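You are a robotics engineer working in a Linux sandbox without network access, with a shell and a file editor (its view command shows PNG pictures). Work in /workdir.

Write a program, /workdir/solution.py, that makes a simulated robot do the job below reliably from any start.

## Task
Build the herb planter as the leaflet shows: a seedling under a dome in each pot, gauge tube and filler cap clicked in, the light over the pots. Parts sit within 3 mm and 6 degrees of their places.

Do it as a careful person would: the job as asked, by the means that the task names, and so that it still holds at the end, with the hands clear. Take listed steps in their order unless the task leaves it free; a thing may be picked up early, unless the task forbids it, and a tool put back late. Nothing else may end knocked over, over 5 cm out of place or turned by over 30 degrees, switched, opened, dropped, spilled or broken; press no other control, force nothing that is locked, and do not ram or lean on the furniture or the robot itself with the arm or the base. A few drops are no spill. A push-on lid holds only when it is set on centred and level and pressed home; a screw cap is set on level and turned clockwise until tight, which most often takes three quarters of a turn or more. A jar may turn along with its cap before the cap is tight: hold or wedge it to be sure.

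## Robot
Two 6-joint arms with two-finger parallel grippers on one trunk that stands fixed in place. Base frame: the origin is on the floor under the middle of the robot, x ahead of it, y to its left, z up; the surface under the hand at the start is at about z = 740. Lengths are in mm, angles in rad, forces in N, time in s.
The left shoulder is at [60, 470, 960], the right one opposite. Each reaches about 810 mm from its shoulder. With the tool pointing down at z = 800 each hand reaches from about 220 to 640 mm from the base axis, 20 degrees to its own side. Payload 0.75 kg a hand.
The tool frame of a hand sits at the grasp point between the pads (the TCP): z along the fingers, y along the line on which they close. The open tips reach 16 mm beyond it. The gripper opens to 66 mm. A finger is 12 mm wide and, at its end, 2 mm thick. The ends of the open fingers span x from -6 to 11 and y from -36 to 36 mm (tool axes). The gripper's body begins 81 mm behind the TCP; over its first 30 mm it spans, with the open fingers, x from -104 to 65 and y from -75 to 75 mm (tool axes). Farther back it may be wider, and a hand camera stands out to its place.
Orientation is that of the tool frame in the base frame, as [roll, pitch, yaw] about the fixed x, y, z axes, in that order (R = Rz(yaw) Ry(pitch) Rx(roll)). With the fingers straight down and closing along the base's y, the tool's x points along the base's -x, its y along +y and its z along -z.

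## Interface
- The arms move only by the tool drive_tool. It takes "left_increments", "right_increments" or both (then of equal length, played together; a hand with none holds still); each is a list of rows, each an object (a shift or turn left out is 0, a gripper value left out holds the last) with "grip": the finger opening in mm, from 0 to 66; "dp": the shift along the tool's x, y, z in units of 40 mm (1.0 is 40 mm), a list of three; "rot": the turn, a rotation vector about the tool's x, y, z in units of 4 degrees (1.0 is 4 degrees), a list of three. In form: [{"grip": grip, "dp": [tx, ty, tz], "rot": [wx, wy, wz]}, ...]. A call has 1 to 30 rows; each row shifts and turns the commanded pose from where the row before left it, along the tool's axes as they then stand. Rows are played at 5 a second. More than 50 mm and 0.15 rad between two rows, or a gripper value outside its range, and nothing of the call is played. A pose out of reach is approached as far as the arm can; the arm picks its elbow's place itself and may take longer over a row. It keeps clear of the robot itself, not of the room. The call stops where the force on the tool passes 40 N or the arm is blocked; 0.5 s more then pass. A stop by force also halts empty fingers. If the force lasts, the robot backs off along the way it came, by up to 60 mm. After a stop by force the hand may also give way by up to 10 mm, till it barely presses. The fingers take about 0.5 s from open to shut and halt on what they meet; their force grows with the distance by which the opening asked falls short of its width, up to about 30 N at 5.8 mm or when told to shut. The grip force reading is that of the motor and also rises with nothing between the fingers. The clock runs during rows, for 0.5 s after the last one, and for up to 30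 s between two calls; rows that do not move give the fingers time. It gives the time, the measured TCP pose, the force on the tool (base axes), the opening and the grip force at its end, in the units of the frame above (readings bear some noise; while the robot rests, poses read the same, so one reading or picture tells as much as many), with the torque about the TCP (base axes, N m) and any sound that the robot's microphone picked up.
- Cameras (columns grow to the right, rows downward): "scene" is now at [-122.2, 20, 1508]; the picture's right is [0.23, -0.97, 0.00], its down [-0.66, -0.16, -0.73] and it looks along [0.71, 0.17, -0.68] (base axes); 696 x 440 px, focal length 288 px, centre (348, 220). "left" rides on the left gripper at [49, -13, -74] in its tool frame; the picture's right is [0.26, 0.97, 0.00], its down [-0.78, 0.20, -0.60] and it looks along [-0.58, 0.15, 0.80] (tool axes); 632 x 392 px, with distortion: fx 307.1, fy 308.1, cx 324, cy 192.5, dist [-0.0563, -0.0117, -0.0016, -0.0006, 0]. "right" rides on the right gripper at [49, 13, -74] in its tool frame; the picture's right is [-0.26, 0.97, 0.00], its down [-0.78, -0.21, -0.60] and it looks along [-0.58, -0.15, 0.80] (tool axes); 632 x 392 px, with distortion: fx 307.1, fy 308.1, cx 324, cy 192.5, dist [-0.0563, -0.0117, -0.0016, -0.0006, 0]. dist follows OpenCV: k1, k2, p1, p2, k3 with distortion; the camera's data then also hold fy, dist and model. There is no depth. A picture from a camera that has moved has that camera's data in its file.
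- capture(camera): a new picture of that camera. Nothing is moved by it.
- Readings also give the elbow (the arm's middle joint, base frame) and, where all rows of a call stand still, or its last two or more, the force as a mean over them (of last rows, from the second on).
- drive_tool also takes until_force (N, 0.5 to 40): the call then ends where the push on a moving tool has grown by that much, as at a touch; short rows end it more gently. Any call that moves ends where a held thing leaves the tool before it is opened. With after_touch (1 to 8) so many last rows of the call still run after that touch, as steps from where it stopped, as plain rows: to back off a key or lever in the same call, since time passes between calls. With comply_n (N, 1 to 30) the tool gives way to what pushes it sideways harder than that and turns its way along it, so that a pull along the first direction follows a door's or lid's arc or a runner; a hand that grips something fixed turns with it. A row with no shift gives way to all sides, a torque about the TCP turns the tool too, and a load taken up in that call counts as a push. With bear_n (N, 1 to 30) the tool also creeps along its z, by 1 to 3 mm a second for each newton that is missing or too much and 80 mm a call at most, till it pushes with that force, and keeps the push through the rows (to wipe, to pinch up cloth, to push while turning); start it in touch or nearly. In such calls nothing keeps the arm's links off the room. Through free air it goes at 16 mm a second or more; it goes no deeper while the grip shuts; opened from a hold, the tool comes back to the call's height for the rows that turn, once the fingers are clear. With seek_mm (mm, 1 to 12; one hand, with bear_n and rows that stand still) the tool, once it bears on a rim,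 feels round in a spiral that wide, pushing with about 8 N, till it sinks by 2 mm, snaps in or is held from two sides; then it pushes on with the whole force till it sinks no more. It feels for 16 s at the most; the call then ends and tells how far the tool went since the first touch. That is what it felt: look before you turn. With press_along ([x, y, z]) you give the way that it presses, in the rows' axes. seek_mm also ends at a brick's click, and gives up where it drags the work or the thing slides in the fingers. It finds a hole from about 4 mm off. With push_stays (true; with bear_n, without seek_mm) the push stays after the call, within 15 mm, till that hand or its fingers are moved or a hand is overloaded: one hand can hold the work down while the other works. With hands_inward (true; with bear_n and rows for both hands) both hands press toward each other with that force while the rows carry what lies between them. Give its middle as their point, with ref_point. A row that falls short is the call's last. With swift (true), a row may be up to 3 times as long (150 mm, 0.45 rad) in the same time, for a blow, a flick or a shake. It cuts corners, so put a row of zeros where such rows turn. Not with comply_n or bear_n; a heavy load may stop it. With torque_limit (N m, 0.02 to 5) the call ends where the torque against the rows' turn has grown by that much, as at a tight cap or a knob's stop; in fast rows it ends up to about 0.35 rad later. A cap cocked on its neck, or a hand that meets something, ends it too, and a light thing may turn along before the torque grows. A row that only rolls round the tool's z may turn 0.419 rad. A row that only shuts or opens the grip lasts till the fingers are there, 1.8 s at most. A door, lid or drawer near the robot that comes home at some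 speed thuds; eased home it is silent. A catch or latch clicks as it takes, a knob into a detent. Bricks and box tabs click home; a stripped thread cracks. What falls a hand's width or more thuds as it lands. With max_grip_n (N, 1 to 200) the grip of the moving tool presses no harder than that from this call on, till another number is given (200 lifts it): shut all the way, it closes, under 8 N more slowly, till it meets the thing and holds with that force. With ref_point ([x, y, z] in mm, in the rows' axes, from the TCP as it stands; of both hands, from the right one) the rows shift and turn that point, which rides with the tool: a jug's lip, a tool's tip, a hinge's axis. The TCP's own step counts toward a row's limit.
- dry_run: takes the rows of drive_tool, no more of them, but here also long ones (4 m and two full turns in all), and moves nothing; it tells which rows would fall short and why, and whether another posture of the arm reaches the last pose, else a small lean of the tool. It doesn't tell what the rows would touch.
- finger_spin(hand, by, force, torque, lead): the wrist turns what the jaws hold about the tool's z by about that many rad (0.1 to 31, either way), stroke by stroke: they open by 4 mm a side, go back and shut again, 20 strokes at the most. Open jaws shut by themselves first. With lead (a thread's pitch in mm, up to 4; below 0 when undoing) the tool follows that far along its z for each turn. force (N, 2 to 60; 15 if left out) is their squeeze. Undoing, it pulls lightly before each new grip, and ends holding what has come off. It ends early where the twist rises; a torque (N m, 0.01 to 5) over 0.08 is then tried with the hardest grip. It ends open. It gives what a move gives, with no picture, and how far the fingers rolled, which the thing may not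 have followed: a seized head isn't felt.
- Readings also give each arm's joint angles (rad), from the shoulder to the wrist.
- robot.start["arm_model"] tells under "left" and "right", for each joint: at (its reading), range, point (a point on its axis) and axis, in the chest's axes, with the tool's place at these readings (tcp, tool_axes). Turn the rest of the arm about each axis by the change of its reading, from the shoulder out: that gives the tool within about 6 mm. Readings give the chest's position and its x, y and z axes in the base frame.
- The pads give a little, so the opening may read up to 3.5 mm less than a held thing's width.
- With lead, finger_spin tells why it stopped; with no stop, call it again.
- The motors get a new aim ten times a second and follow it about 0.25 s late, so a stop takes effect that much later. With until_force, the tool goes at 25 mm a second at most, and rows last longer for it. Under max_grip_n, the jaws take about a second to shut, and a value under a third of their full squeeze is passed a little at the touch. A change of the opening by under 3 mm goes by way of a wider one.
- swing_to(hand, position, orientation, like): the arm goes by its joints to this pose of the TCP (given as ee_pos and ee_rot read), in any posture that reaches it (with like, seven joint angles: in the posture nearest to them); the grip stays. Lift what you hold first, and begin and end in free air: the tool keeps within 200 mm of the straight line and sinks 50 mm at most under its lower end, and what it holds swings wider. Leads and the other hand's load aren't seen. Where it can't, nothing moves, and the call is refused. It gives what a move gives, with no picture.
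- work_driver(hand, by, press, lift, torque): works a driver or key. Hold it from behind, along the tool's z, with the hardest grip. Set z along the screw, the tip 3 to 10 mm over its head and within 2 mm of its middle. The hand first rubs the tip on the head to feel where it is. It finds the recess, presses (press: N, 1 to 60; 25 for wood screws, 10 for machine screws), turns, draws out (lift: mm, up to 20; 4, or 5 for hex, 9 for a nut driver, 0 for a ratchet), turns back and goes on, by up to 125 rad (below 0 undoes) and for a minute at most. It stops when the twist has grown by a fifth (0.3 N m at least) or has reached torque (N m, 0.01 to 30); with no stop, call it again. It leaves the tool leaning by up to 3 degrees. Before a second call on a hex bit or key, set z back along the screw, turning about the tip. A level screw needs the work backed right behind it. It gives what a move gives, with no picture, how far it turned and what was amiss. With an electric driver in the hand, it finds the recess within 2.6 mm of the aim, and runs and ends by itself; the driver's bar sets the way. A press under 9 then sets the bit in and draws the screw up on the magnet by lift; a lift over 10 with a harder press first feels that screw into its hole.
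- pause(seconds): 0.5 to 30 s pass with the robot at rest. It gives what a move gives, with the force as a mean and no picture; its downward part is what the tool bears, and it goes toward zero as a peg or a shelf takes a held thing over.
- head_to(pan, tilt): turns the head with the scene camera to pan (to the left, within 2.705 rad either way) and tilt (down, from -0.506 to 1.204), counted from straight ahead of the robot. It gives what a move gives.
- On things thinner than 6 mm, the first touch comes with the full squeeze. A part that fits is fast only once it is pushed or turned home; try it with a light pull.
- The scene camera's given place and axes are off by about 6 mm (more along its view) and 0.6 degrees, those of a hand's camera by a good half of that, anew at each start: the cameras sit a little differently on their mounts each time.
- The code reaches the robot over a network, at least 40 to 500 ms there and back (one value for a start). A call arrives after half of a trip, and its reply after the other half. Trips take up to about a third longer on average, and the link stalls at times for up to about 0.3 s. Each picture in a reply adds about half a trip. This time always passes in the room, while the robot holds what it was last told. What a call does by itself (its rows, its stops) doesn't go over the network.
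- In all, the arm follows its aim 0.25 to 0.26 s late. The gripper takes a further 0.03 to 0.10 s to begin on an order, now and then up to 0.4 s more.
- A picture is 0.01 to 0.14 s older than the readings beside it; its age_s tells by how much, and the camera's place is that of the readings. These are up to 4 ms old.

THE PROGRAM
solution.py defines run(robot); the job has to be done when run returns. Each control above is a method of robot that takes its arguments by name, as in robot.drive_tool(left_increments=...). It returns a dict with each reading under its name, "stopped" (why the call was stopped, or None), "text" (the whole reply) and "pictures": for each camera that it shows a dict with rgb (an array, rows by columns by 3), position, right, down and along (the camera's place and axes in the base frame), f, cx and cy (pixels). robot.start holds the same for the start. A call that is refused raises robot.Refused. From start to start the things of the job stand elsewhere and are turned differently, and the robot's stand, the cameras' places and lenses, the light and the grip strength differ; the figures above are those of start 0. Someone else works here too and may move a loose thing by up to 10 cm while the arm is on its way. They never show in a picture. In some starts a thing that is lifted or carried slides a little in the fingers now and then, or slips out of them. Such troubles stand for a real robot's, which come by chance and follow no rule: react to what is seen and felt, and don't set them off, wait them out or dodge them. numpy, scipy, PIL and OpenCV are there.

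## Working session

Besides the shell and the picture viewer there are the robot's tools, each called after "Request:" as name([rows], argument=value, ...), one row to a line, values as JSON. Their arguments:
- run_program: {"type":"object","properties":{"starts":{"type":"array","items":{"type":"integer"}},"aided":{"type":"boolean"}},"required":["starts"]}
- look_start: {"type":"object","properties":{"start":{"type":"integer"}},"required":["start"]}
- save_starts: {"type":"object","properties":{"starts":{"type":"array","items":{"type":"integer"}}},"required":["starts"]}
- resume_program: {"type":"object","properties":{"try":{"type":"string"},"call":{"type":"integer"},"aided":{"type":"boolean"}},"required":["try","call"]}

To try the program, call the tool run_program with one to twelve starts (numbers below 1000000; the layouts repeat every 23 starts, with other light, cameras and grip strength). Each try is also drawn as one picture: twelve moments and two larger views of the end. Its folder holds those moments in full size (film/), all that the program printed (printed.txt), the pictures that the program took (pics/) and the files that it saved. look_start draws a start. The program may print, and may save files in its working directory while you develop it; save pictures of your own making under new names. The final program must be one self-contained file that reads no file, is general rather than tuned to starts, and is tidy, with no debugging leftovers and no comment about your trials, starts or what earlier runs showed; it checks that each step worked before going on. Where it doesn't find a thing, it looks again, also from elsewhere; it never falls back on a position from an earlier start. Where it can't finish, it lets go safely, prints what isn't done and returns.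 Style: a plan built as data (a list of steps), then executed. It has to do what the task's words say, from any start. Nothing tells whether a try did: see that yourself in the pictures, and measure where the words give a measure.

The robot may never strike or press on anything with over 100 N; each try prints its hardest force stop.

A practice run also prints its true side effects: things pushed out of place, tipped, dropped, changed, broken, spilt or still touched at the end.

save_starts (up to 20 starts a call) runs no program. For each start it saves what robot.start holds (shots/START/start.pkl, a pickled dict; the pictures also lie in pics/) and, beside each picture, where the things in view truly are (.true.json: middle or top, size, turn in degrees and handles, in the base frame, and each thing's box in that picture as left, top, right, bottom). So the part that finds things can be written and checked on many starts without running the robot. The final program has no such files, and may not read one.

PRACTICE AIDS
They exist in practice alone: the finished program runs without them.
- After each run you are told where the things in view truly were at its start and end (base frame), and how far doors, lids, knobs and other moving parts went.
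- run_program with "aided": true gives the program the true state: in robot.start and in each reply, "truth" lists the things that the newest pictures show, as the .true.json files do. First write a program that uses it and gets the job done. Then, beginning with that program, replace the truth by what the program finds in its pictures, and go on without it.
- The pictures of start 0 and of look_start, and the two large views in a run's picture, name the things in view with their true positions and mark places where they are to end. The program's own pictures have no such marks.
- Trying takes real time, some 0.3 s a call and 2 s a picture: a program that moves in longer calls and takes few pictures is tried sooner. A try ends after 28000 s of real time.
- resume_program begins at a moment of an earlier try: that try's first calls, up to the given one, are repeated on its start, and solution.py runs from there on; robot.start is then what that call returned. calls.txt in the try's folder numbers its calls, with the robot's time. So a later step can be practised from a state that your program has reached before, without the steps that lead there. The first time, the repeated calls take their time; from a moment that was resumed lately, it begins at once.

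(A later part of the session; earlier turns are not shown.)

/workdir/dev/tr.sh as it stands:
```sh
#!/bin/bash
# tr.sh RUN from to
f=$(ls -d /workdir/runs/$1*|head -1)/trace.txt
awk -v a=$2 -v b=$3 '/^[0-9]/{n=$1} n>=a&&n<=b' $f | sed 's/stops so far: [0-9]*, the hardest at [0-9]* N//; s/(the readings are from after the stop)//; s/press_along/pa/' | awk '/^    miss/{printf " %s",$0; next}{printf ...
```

```bash
cd /workdir/dev; ./tr.sh 028 148 230 230
```

```text
148 capture right
 load float step [ 0. 0.1 -0. ] [-0.3 -0. 0.2] doubt [0.2 0.5 1. ] [0.8 0.3 1.1] rating 1.02 seen 57 vs truth [-0.4 -1.7 0.5]
 refit deck step [ 0. 0. -0.] [-0. 0.3 0. ] doubt [0.1 0.1 0.1] [0.1 0.2 0.3] rating 1.00 seen 352 vs truth [ 0.1 -1.5 4. ]
149 329s r 6 [ 382.1 -126.9 910.7] F [2.4 3.1 2.1] gap 4.6 30.6 
150 331s r 7 [ 383.5 -126.1 912.3] F [2. 2.4 2.6] gap 4.6 29.5 miss [ 0.7 -1.3 0.9] [-0.1 -0.3 -0.2]
151 capture right
 load float step [ 0.2 -1.4 0. ] [0.9 0.1 0.8] doubt [0.3 0.7 1. ] [0.9 0.3 1.3] rating 0.98 seen 54 vs truth [-0.3 -1.8 -0.4]
 refit deck step [ 0. 0. -0.] [-0.2 0. 0. ] doubt [0.1 0.1 0.1] [0.1 0.2 0.3] rating 0.98 seen 338 vs truth [-0. -1.4 4. ]
152 333s r 7 [ 385.4 -124.1 909.2] F [0.9 0. 2.9] gap 4.6 30.5 miss [1.8 0.8 3.6] [ 0.3 -0.4 0.1]
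153 335s r 7 [ 383.5 -124.3 904.6] F [-1.3 -1.4 0.8] gap 4.6 30.5 miss [-1. 0.2 -1.4] [ 0.1 0.1 -0.1]
154 338s r 7 [ 384. -124.8 904.3] F [0.7 0.7 1.7] gap 4.6 30.1 miss [-0.2 -0.7 -1. ] [-0.1 0.1 0.4]
155 340s r 7 [ 384.6 -123.4 906.5] F [1.2 1.1 2.8] gap 4.6 30.0 miss [0.5 1.1 1.4] [-0.1 0. -0.2]
156 342s r 7 [ 383.6 -124.6 904.6] F [-2.8 -3.5 0.4] gap 4.6 30.0 miss [-1.3 -0.5 -1.5] [ 0. 0.3 -0.1]
157 344s r 7 [ 384.2 -123.6 906.3] F [1.6 0.2 2.3] gap 4.6 30.3 miss [0.8 0.8 1.1] [-0.1 -0.2 0. ]
158 346s r 7 [ 383.8 -124.9 904.9] F [-2.4 -2.3 0.6] gap 4.6 30.2 miss [-0.8 -0.5 -1.1] [0.2 0.1 0.2]
159 352s r 30 {'bear_n': 3.0, 'pa': [-0.05, -0.02, 1.0]} [ 384.9 -124.5 856.3] F [1. 0.5 2.5] gap 4.6 29.9 
160 357s r 19 {'bear_n': 3.0, 'pa': [-0.05, -0.02, 1.0]} [ 384.8 -124.6 834.6] F [-2. -2.2 2.9] gap 4.6 29.7 
 touched [0.4 0.6 0.4]
161 358s r 4 [ 383.6 -126.1 835.2] F [ 0.2 -0.7 -1.6] gap 4.6 30.1 
 rested [-1.6 -1.4 1. ]
162 360s r 3 [ 381.9 -126.7 835.3] F [-3.4 -4.2 -0.2] gap 13.7 0.1 
163 362s r 9 [ 382.4 -124.8 861.4] F [ 0.4 1. -3.5] gap 13.7 0.1 
164 363s r 0 {'position': [382.4, -124.8, 876.4], 'orientation': [3.13, -0.06, -2.59]} [ 378.3 -128.7 863.5] F [-1.9 -1.6 -2.6] gap 13.7 0.1 
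165 365s r 6 [ 379.3 -119.7 870.3] F [-3.9 -2.8 1. ] gap 13.7 0.1 
166 capture right
 refit deck step [ 0. 0. -0.] [0.2 0.1 0. ] doubt [0.1 0.1 0.1] [0.1 0.1 0.2] rating 0.95 seen 257 vs truth [ 0.2 -1.3 4. ]
 seated float step [-0. -0. -0.] [0. 0. 0.] doubt [0.2 0.2 0.3] [0.3 0.2 0.3] rating 0.74 seen 27 vs truth [ 0.9 -0.7 -0.8]
 free float step [ 0.3 -0.4 -0. ] [ 0.7 0.4 -0.1] doubt [0.4 0.7 2. ] [1.1 0.4 2.5] rating 0.83 seen 26 vs truth [ 1.2 -0.6 -1. ]
 CHECKPOINT float 166
 route 2.6 filler cap True right tilt 24 q [-0.02, 0.81, 1.4, -0.36, 0.59, 0.77] [1.06, 0.95, 0.87, -0.0, 0.9, 0.0]
167 371s r 17 [ 621. -510.8 829.6] F [0.5 0.3 3. ] gap 13.7 0.0 
168 capture right
 refit filler cap step [ 0. 0. -0.] [-0. -0.1 0. ] doubt [0.1 0.1 0. ] [0.2 0.2 0.7] rating 1.02 seen 60 vs truth 
169 373s r 8 [ 628.4 -520.8 786.2] F [ 1.4 -0.3 3.5] gap 49.4 0.0 
170 375s r 7 [ 626.1 -521.2 782.4] F [-5.5 -0.1 1.6] gap 49.4 0.1 miss [-4.3 -1. -4.2] [ 0.1 0.6 -0.3]
171 capture right
 refit filler cap step [ 0. 0. -0.] [-0.3 0.4 0. ] doubt [0.1 0.1 0. ] [0.2 0.2 0.3] rating 0.92 seen 92 vs truth 
172 378s r 6 [ 630.6 -519.6 780.7] F [-5.3 0.4 1.4] gap 49.4 0.0 miss [0.5 0.4 1.1] [-0.2 -0. 0.3]
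173 380s r 6 [ 629.7 -520.9 762.1] F [-5.8 -0.6 2.9] gap 49.4 0.1 miss [-0.5 -0.9 -0.8] [ 0.3 0.1 -0.1]
174 381s r 3 [ 631.3 -520.7 762.5] F [-5. -0.2 1.9] gap 32.3 30.4 
175 383s r 9 [ 634.3 -522.1 787.1] F [ 1.3 -0.3 -5.5] gap 32.3 29.6 
176 388s r 17 [ 586.4 -207.8 867. ] F [-7.5 -5. -0.6] gap 32.3 29.6 
177 392s r 17 [359.1 60.1 849.6] F [0.9 2.9 1.6] gap 32.3 30.0 
178 capture right
 load filler cap step [ 0.4 -0.8 -0.1] [-0.4 -0.2 0.3] doubt [0.7 0.4 1. ] [0.2 0.2 0.4] rating 0.88 seen 63 vs truth 
 refit deck step [0. 0. 0.2] [ 0.1 -0.4 0. ] doubt [0.1 0.1 0.1] [0.2 0.1 0.2] rating 0.91 seen 190 vs truth [ 0.3 -1.7 4. ]
179 395s r 7 [376.6 94. 842.8] F [-1.2 -0.6 2.2] gap 32.3 30.0 
180 397s r 7 [381.7 94.1 842.9] F [1.2 3.3 1.2] gap 32.3 29.8 miss [ 2.1 -2.2 -1.2] [-0. -0. 0.1]
181 capture right
 load filler cap step [ 0.1 -0.9 -0. ] [-0.4 -0.2 0.4] doubt [0.7 0.5 1. ] [0.3 0.2 0.5] rating 0.79 seen 63 vs truth 
 refit deck step [ 0. 0. -0.2] [-0.6 0.1 0. ] doubt [0.1 0.1 0.2] [0.3 0.2 0.3] rating 1.01 seen 148 vs truth [-0.3 -1.6 4. ]
182 400s r 6 [379.2 96.7 837. ] F [-5.2 -8.6 0.9] gap 32.3 30.1 miss [-0.5 0.5 -0.7] [-0.1 0.4 -0.2]
183 402s r 7 [380.1 96. 835.8] F [2. 4. 1.6] gap 32.3 29.9 miss [ 0.7 -0.3 -1.8] [-0.2 -0.3 -0. ]
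184 404s r 7 [379.9 96.9 838.2] F [-0.8 -0.8 1.6] gap 32.3 29.7 miss [0.1 0.9 1.1] [0.2 0.2 0. ]
185 406s r 7 [378.3 95.5 835.1] F [-4.7 -8. -0.3] gap 32.3 29.5 miss [-1.4 -1.1 -2.8] [-0.4 -0. -0.1]
186 408s r 7 [379.7 95.1 835.7] F [-1. -2.1 0.2] gap 32.3 29.9 miss [ 0.7 -0.7 -0.7] [ 0. 0.3 -0. ]
187 410s r 7 [379.8 97.2 839.7] F [2.3 3.7 1.6] gap 32.3 29.7 miss [0.4 1.5 2.9] [ 0.2 -0.5 0.1]
188 412s r 7 [379.8 96.8 840.9] F [0.4 0.7 2.6] gap 32.3 30.0 miss [0.1 0.1 2.2] [ 0.1 -0. 0.3]
189 415s r 14 {'bear_n': 3.0, 'pa': [0.38, -0.02, 0.92]} [380.5 97.4 831.6] F [0.7 0.9 4.2] gap 32.3 30.6 
 touched [0.9 1.4 6.5]
190 418s r 12 [380. 94.8 827.4] F [2.1 2.2 9.3] gap 32.3 30.0 
 pressed 10 [ 0.3 -1.5 2.2]
191 421s r 11 [380. 94.8 826.5] F [ 6.4 10.7 18.2] gap 32.3 30.6 heard: snap
 pressed 16 [ 0.3 -1.5 1.3]
192 424s r 13 [380.3 95.9 826.4] F [5.3 6.7 6.1] gap 32.3 29.7 
 rested [ 0.6 -0.2 1.2]
193 426s r 3 [380.2 95.4 824.5] F [3.4 7. 0.6] gap 42.6 0.1 
194 428s r 8 [379.9 100.1 849.7] F [-0.3 0.1 -3.6] gap 42.6 0.0 
195 429s r 0 {'position': [379.9, 100.1, 864.7], 'orientation': [3.13, 0.4, -2.08]} [378.1 97.6 853.2] F [-3.5 -4.8 0.7] gap 42.6 0.1 
196 432s r 7 [357.2 67.1 868.2] F [ 4.6 7.9 -0.2] gap 42.6 0.1 
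197 capture right
 refit deck step [0. 0. 0.5] [ 1.4 -0.3 0. ] doubt [0.1 0.1 0.1] [0.2 0.1 0.2] rating 0.94 seen 178 vs truth [ 1.1 -1.8 4. ]
 seated filler cap step [-0.1 0.1 -0. ] [0.5 0.3 0.5] doubt [0.3 0.3 0.3] [0.2 0.2 0.2] rating 1.04 seen 64 vs truth 
 free filler cap step [-0.1 -0.4 -0. ] [0.9 0.7 0.3] doubt [0.8 0.8 2. ] [0.5 0.6 0.6] rating 1.04 seen 64 vs truth 
 CHECKPOINT filler cap 197
 route 0.0 gauge tube True right tilt 0 q [0.48, 0.31, 2.15, -0.0, 0.69, 0.5] [0.82, 0.54, 1.48, 0.0, 1.12, 0.27]
198 436s r 15 [ 346.1 -309.7 865.7] F [0.6 0.1 2.8] gap 42.6 0.0 
199 capture right
 refit gauge tube step [0. 0. 0.] [-0.2 0.3 0. ] doubt [0.1 0.1 0. ] [0.3 0.2 0.8] rating 1.20 seen 150 vs truth 
200 439s r 6 [ 357.7 -316. 834.2] F [-3.2 -0.5 1.7] gap 32.3 0.0 
201 441s r 6 [ 363. -314. 832.1] F [0.4 0.5 1.7] gap 32.3 0.0 miss [2.5 0.8 0.3] [ 0.5 -0.2 0.2]
202 capture right
 refit gauge tube step [0. 0. 0.] [-0. -0.2 0. ] doubt [0.1 0.1 0. ] [0.2 0.1 0.7] rating 1.19 seen 180 vs truth 
203 443s r 6 [ 360. -316. 824.8] F [ 0.6 -1.1 1.2] gap 32.3 0.0 miss [-0.5 -0.9 0. ] [-0.2 -0.2 -0.2]
204 446s r 8 [ 361.2 -315. 798. ] F [0.8 0.7 2.6] gap 32.3 0.1 miss [0.6 0.2 0.3] [ 0.2 -0.1 -0.1]
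205 447s r 3 [ 359.6 -315.7 796.7] F [-2.5 -1. 3.2] gap 15.6 29.6 
206 449s r 9 [ 357.7 -315.8 822.1] F [ 0. -0.5 -3.6] gap 15.6 30.8 
207 453s r 14 [ 383.9 -127.5 907.4] F [0.8 0.1 2.6] gap 15.6 30.1 
208 capture right
 load gauge tube step [-0.5 0.2 -0. ] [ 0.7 -0.2 -0.5] doubt [0.3 0.3 1. ] [0.3 0.2 0.6] rating 1.10 seen 122 vs truth 
 refit deck step [ 0. 0. -0.3] [-0.2 0.6 0. ] doubt [0.1 0.1 0.1] [0.1 0.2 0.3] rating 0.94 seen 321 vs truth [ 0.9 -1.3 4. ]
209 456s r 6 [ 383.7 -126.8 900.4] F [1.8 0.1 3.9] gap 15.6 29.8 
210 458s r 7 [ 384.3 -125.2 896.4] F [-0.1 -0.1 1.6] gap 15.6 30.1 miss [ 0.4 -0.4 -0.5] [-0.1 -0.1 -0.4]
211 capture right
 load gauge tube step [-0.3 0.7 0. ] [0.2 0. 0.1] doubt [0.3 0.4 1. ] [0.4 0.2 0.6] rating 1.12 seen 126 vs truth 
 refit deck step [ 0. 0. -0.] [-0.4 0.1 0. ] doubt [0.1 0.1 0.1] [0.1 0.2 0.3] rating 0.92 seen 291 vs truth [ 0.6 -1.2 4. ]
212 461s r 7 [ 383.8 -124.9 890.4] F [-0.9 -0.6 1.1] gap 15.6 30.2 miss [ 0.4 0.2 -1. ] [-0.2 0.1 0.3]
213 463s r 7 [ 384.3 -125.2 870.2] F [0.7 0.5 2.4] gap 15.6 30.3 miss [1.1 0.4 0.7] [ 0.2 -0.2 -0.1]
214 465s r 7 [ 382.1 -125.8 869.3] F [ 0. -1.3 1.8] gap 15.6 29.9 miss [-1.6 -0.5 -0.3] [-0. 0.2 -0.1]
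215 467s r 7 [ 383. -125.7 868.1] F [-2.2 -3.4 0.6] gap 15.6 30.3 miss [-0. -0.4 -1.4] [-0.2 0.1 -0. ]
216 469s r 7 [ 383.2 -125.9 868.3] F [1.4 1.3 1.5] gap 15.6 30.2 miss [-0.1 -0.4 -0.7] [-0.1 0. -0.1]
217 471s r 7 [ 383.3 -125.6 869.4] F [0. 0.6 0.7] gap 15.6 30.2 miss [-0.1 0.1 0.5] [0. 0.1 0.1]
218 474s r 14 {'bear_n': 3.0, 'pa': [-0.01, -0.0, 1.0]} [ 383.9 -125.1 857.6] F [-1.3 -1.6 5.2] gap 15.6 29.9 heard: snap
 touched [0.7 0.6 0.2]
219 477s r 7 [ 383.2 -125.9 857.4] F [ 0.1 -1.2 9.2] gap 15.6 29.9 
 pressed 10 [-0.2 -0.3 -0.1]
220 479s r 7 [ 383.2 -126. 857.4] F [ 0.4 0.1 15.4] gap 15.6 29.5 
 pressed 16 [-0.2 -0.6 -0.1]
221 481s r 7 [ 383.1 -126.2 856.9] F [ 2.1 1.9 20.1] gap 15.6 30.0 
 pressed 22 [-0.4 -0.8 -0.6]
222 483s r 9 [ 382.8 -126.3 856.7] F [-1.2 -2.6 -1.2] gap 15.2 29.9 
 rested [-0.9 -1.1 -0.8]
223 484s r 3 [ 382.3 -125.8 856.7] F [ 0.2 -0.2 0.7] gap 25.5 0.1 
224 487s r 10 [ 382.5 -125.4 890.4] F [ 0.7 1. -3.6] gap 25.5 0.1 
225 488s r 0 {'position': [382.5, -125.4, 905.4], 'orientation': [-3.14, -0.03, -2.59]} [ 379.7 -128.6 893.7] F [-1.5 -0.5 -1.7] gap 25.5 0.0 
226 490s r 6 [ 381.6 -117.3 920.8] F [-0.4 -0.2 1.8] gap 25.5 0.1 
227 capture right
 refit deck step [ 0. 0. -0.5] [ 0.2 -0.8 0. ] doubt [0.1 0.1 0.1] [0.1 0.1 0.3] rating 1.03 seen 293 vs truth [ 0.8 -1. 4. ]
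 seated gauge tube step [-0.1 0. -0. ] [-0. 0. 0.] doubt [0.2 0.2 0.3] [0.2 0.2 0.3] rating 0.94 seen 144 vs truth 
 free gauge tube step [-0.6 0.9 -0. ] [-1. -0.4 0.5] doubt [0.3 0.4 2. ] [0.3 0.3 1.5] rating 1.05 seen 145 vs truth 
 CHECKPOINT gauge tube 227
 route 0.1 pot True left tilt 0 q [-0.16, 0.15, 2.42, -0.0, 0.58, 0.1] [0.97, 0.54, 1.6, -0.0, 1.0, -0.33]
228 496s r 19 [ 172.5 -554.6 1016.9] F [ 3. -1.8 2.4] gap 25.5 0.1 
229 498s l 10 [309.2 514.3 860.4] F [ 0.6 -0.6 2.6] gap 33.4 0.0 
230 capture left
 refit pot step [0. 0. 0.] [0.2 0.2 0. ] doubt [0.1 0.1 0. ] [0.2 0.2 0.6] rating 0.82 seen 212 vs truth [ 0.2 -1.8 0.5]
```

View /workdir/runs/028_start0/film.png

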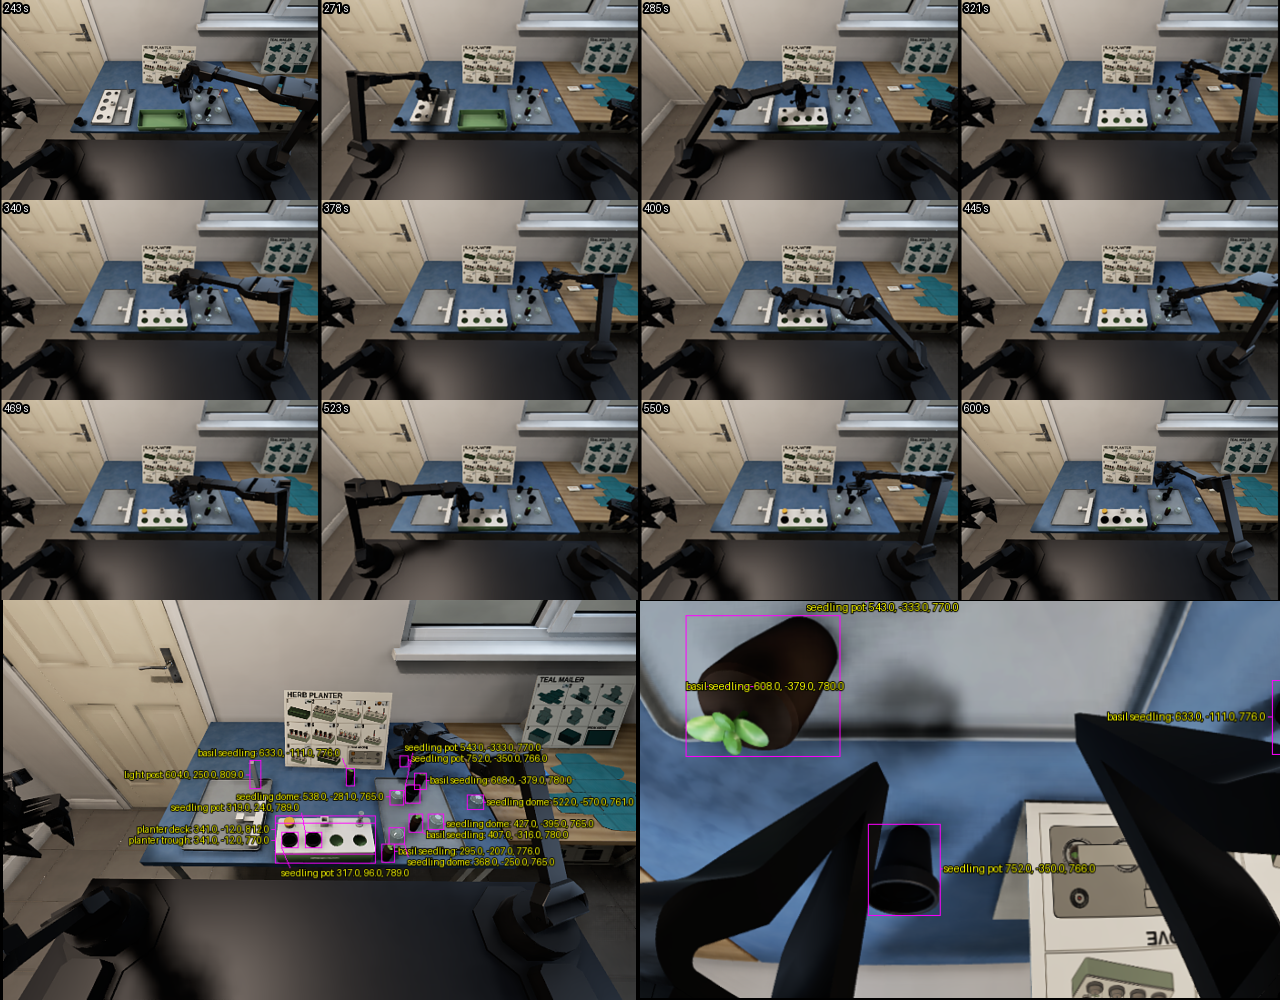

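```bash
cd /workdir/dev; ./tr.sh 028 231 300 200 | cut -c1-200; cat /workdir/runs/028_start0/printed.txt | tail -5
```

```text
231 501s l 6 [318.9 514.4 825.5] F [-2.3 0.3 1.8] gap 64.2 0.1 
232 503s l 6 [325.9 516.7 820.1] F [-1.8 0.1 0.8] gap 64.2 0.1 miss [ 2.1 1.1 -1.3] [ 0. -0.1 0.1]
233 capture left
 refit pot step [ 0. 0. -0.] [ 0. -0.4 0. ] doubt [0.1 0.1 0. ] [0.2 0.2 0.3] rating 0.94 seen 245 vs truth [ 0.2 -2.1 0.5]
234 505s l 6 [326.1 515.7 816.1] F [0.8 0.1 2.2] gap 64.2 0.0 miss [2.3 0.6 1.7] [ 0. -0.5 0.2]
235 507s l 7 [324.1 515.5 814.3] F [1.5 1.1 3.5] gap 64.2 0.0 miss [-0. 0.3 -0.3] [0.3 0.2 0. ]
236 509s l 8 [324. 514.4 797.2] F [0.4 0. 2.1] gap 64.2 0.1 miss [-0. -0.2 -0.5] [-0.1 -0.2 -0.1]
237 511s l 3 [323.5 514.4 796.3] F [2.2 0.6 4.6] gap 48.6 30.2 
238 514s l 9 [320.4 513.4 823.7] F [-1. 0.2 -5.3] gap 48.6 30.3 
239 520s l 24 [321.5 95.2 883.6] F [ 1.4 -1.2 1.4] gap 48.6 30.0 
240 capture left
 load pot step [ 0.5 -0.1 0. ] [ 0.3 -0. -1.5] doubt [0.5 0.4 1. ] [0.1 0.1 0.3] rating 0.87 seen 223 vs truth [ 0.5 -1.2 1. ]
 refit deck step [ 0. 0. -0.] [-0.5 -0.2 0. ] doubt [0.1 0.1 0.1] [0.2 0.1 0.2] rating 1.02 seen 291 vs truth [ 0.3 -1.1 4. ]
241 522s l 6 [320.4 94.3 876.6] F [ 0.7 -1.1 2.4] gap 48.6 30.4 
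242 525s l 7 [320.3 94.2 872.8] F [-0.2 0.3 3.1] gap 48.6 29.6 miss [0.4 1. 0.2] [ 0.2 -0.1 -0.4]
243 capture left
 load pot step [ 0.7 -0.3 0. ] [ 0.3 0. -1.4] doubt [0.5 0.4 1. ] [0.1 0.1 0.3] rating 0.88 seen 221 vs truth [ 0.7 -1. 1. ]
 refit deck step [0. 0. 0.] [0. 0.1 0. ] doubt [0.1 0.1 0.1] [0.2 0.1 0.2] rating 1.01 seen 309 vs truth [ 0.3 -1.1 4. ]
244 527s l 6 [319.4 93.5 867.1] F [ 1. -0.8 2.6] gap 48.6 30.1 miss [-0.2 -0.2 0.5] [-0.3 -0.4 -0. ]
245 529s l 8 [320.4 92.4 834.5] F [ 0.7 -1.3 1.8] gap 48.6 29.7 miss [ 0.7 -0.6 -1.1] [0.1 0.1 0. ]
246 531s l 6 [318.9 92.7 823. ] F [-0.8 0.4 0.6] gap 48.6 29.9 miss [-0.9 -0.3 -0.5] [-0. 0.2 0.3]
247 533s l 3 [318.5 93. 822.5] F [ 2.1 -1.9 2.1] gap 57.4 0.0 
248 535s l 9 [318.1 94.5 844.1] F [-0.4 -1.1 -4. ] gap 57.4 0.1 
249 536s l 0 {'position': [318.1, 94.5, 859.1], 'orientation': [3.1, -0.05, 1.77]} [314.7 99.5 845.5] F [-1.9 2. -1.9] gap 57.4 0.1 
250 538s l 7 [320.7 91.9 879.2] F [ 0.8 -1.6 2.4] gap 57.4 0.0 
251 capture left
 refit deck step [0. 0. 0.1] [ 0.3 -0.3 0. ] doubt [0.1 0.1 0.1] [0.1 0.2 0.2] rating 1.03 seen 343 vs truth [ 0.6 -1.4 4. ]
 seated pot step [ 0.1 -0.2 -0. ] [-0.2 -0.1 0.2] doubt [0.2 0.2 0.3] [0.2 0.2 0.3] rating 1.02 seen 236 vs truth [ 0.3 -0.8 1. ]
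 free pot step [-1.2 -0.9 -0. ] [ 0. -1. 1.5] doubt [0.5 0.6 2. ] [0.5 0.4 0.5] rating 1.17 seen 239 vs truth [ 0.2 -1.1 2.3]
 CHECKPOINT pot 1 251
 route 0.4 pot True right tilt 8 q [0.22, 0.54, 1.71, -0.04, 0.76, 0.25] [1.1, 0.77, 1.18, -0.05, 1.06, 0.33]
252 544s l 20 [ 164.3 565.7 1021.2] F [2.6 2.4 2. ] gap 57.4 0.0 
253 548s r 15 [ 499.7 -370.5 868.5] F [-1.9 -0.4 1.8] gap 25.5 0.0 
254 capture right
 refit pot step [ 0. 0. -0.] [-0.3 -0.1 0. ] doubt [0.1 0.1 0. ] [0.3 0.2 0.5] rating 1.12 seen 206 vs truth [-1. -1.2 0.5]
255 550s r 6 [ 513.7 -373. 828.2] F [0.9 0.8 2.7] gap 64.2 0.1 
256 552s r 7 [ 517. -377.1 826.9] F [-0.4 0.1 2.6] gap 64.2 0.0 miss [ 1.3 -2.9 0.6] [ 0.1 -0.2 -0.5]
257 capture right
 refit pot step [ 0. 0. -0.] [-0. 0. 0.] doubt [0.1 0.1 0. ] [0.2 0.1 0.3] rating 0.94 seen 243 vs truth [-1. -1.2 0.5]
258 554s r 6 [ 514.4 -373.3 819. ] F [ 0.3 -0.4 2.3] gap 64.2 0.0 miss [-1.3 1. -0.3] [-0.2 -0.1 0.2]
259 556s r 6 [ 516.4 -374.8 802.4] F [1. 0.4 2.5] gap 64.2 0.0 miss [ 0.6 -0.4 -0.5] [-0. 0. -0.1]
260 558s r 3 [ 516.4 -374.8 802.1] F [-0.1 -0.7 5.1] gap 49.0 30.1 
261 560s r 9 [ 516.2 -375.1 822.8] F [ 0.4 0.4 -4.2] gap 49.0 30.5 
262 566s r 23 [320.7 18.8 882.1] F [0.7 0.8 2. ] gap 49.0 29.9 
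263 capture right
 load pot step [ 0.3 0. -0. ] [-0.1 -0.1 0.6] doubt [0.4 0.3 1. ] [0.1 0.1 0.2] rating 0.80 seen 233 vs truth [ 0.3 -1.3 0.5]
 refit deck step [ 0. 0. -0.] [-0.2 0.1 0. ] doubt [0.1 0.1 0.1] [0.1 0.1 0.3] rating 1.03 seen 246 vs truth [ 0.4 -1.3 4. ]
264 569s r 6 [320.8 19.1 874.7] F [-0.2 2.9 1.3] gap 49.0 30.5 
265 571s r 7 [324.4 18.4 872. ] F [0.3 0.8 1.5] gap 49.0 29.6 miss [ 2.2 -1.8 -2.4] [-0.1 0.1 -0.2]
266 capture right
 load pot step [ 0.3 0. -0. ] [-0. -0.1 0.5] doubt [0.4 0.3 1. ] [0.1 0.1 0.2] rating 0.81 seen 233 vs truth [ 0.1 -1.2 0.7]
 refit deck step [0. 0. 0.] [ 0.1 -0. 0. ] doubt [0.1 0.1 0.1] [0.1 0.1 0.3] rating 0.99 seen 222 vs truth [ 0.5 -1.3 4. ]
267 574s r 7 [322. 20.6 871.5] F [0.9 0.9 1.3] gap 49.0 29.9 miss [-0.1 0.7 3.2] [ 0.2 -0.2 -0. ]
268 576s r 8 [320.4 21.2 838.2] F [1.1 0.9 1.5] gap 48.6 29.8 miss [-2.1 1.1 0.8] [-0.2 0. 0.2]
269 578s r 7 [324.1 19.2 835.7] F [1.9 2.7 1.8] gap 48.6 29.7 miss [ 1.9 -0.9 -1.8] [-0. -0.1 -0.2]
270 580s r 7 [323.3 19.8 837.3] F [-1.1 -2.3 1.6] gap 48.6 28.8 miss [ 0.1 -0.1 0.4] [-0.2 0.3 0. ]
271 582s r 6 [322.3 20.1 826.8] F [0.6 0.3 1.5] gap 48.6 29.5 miss [-0. 0.5 1.4] [ 0.3 -0.3 -0.1]
272 583s r 3 [321.1 19.2 824.2] F [-2.7 -5.2 1. ] gap 57.8 0.0 
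273 586s r 9 [322.4 20.4 844.3] F [ 1.1 0.9 -4.1] gap 57.8 0.2 
274 586s r 0 {'position': [322.4, 20.4, 859.3], 'orientation': [-3.14, 0.11, -2.34]} [320.1 15.5 845.2] F [-2.6 -4.5 -0.7] gap 57.8 0.0 
275 590s r 11 [311.9 -0.5 873.6] F [3.9 5.7 0.9] gap 57.8 0.1 
276 capture right
 refit deck step [0. 0. 0.2] [ 0.4 -0.1 0. ] doubt [0.1 0.1 0.1] [0.1 0.1 0.3] rating 0.98 seen 240 vs truth [ 0.9 -1.4 4. ]
 seated pot step [ 0.1 -0. 0. ] [-0.1 -0.1 0. ] doubt [0.2 0.2 0.3] [0.2 0.2 0.2] rating 1.12 seen 220 vs truth [ 0.4 -1.8 0.8]
 free pot step [-0.4 0.7 0. ] [-0.8 -0.9 0.7] doubt [0.7 0.8 2. ] [0.6 0.8 0.5] rating 1.11 seen 220 vs truth [ 0. -2.4 1.5]
 CHECKPOINT pot 2 276
 route 0.6 pot True right tilt 8 q [0.29, 0.9, 1.01, -0.0, 1.09, 0.02] [1.03, 0.57, 1.55, -0.04, 0.89, 0.26]
277 595s r 16 [ 603. -307.3 866. ] F [ 1.6 -0.5 2.2] gap 57.8 0.1 
278 capture right
 refit pot step [0. 0. 0.] [-0.5 0.1 0. ] doubt [0.1 0.1 0. ] [0.3 0.2 0.5] rating 1.00 seen 223 vs truth [ 0. -2. -0.1]
279 597s r 6 [ 616.2 -307.2 824.9] F [0.7 0.6 3.6] gap 64.6 0.0 
280 600s r 7 [ 620.4 -307. 825.7] F [0.8 0.2 3. ] gap 64.6 0.0 miss [ 1.3 -1. -0.2] [-0.4 -0.4 0.2]
281 capture right
 refit pot step [0. 0. 0.] [0. 0. 0.] doubt [0.1 0.1 0. ] [0.6 0.3 0.8] rating 0.23 seen 243 vs truth [75. 27. -0.1]
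 refit pot step [0. 0. 0.] [0. 0. 0.] doubt [0.1 0.1 0. ] [0.5 0.3 0.6] rating 0.42 seen 180 vs truth [75. 27. -0.1]
    self.confirm(arm.look(), thing, 3.0)
    ~~~~~~~~~~~~^^^^^^^^^^^^^^^^^^^^^^^^
  File "/workdir/dev/sol.py", line 1619, in confirm
    raise Trouble(f"the {thing.shape.name} is not where it was")
sol.Trouble: the pot is not where it was
```

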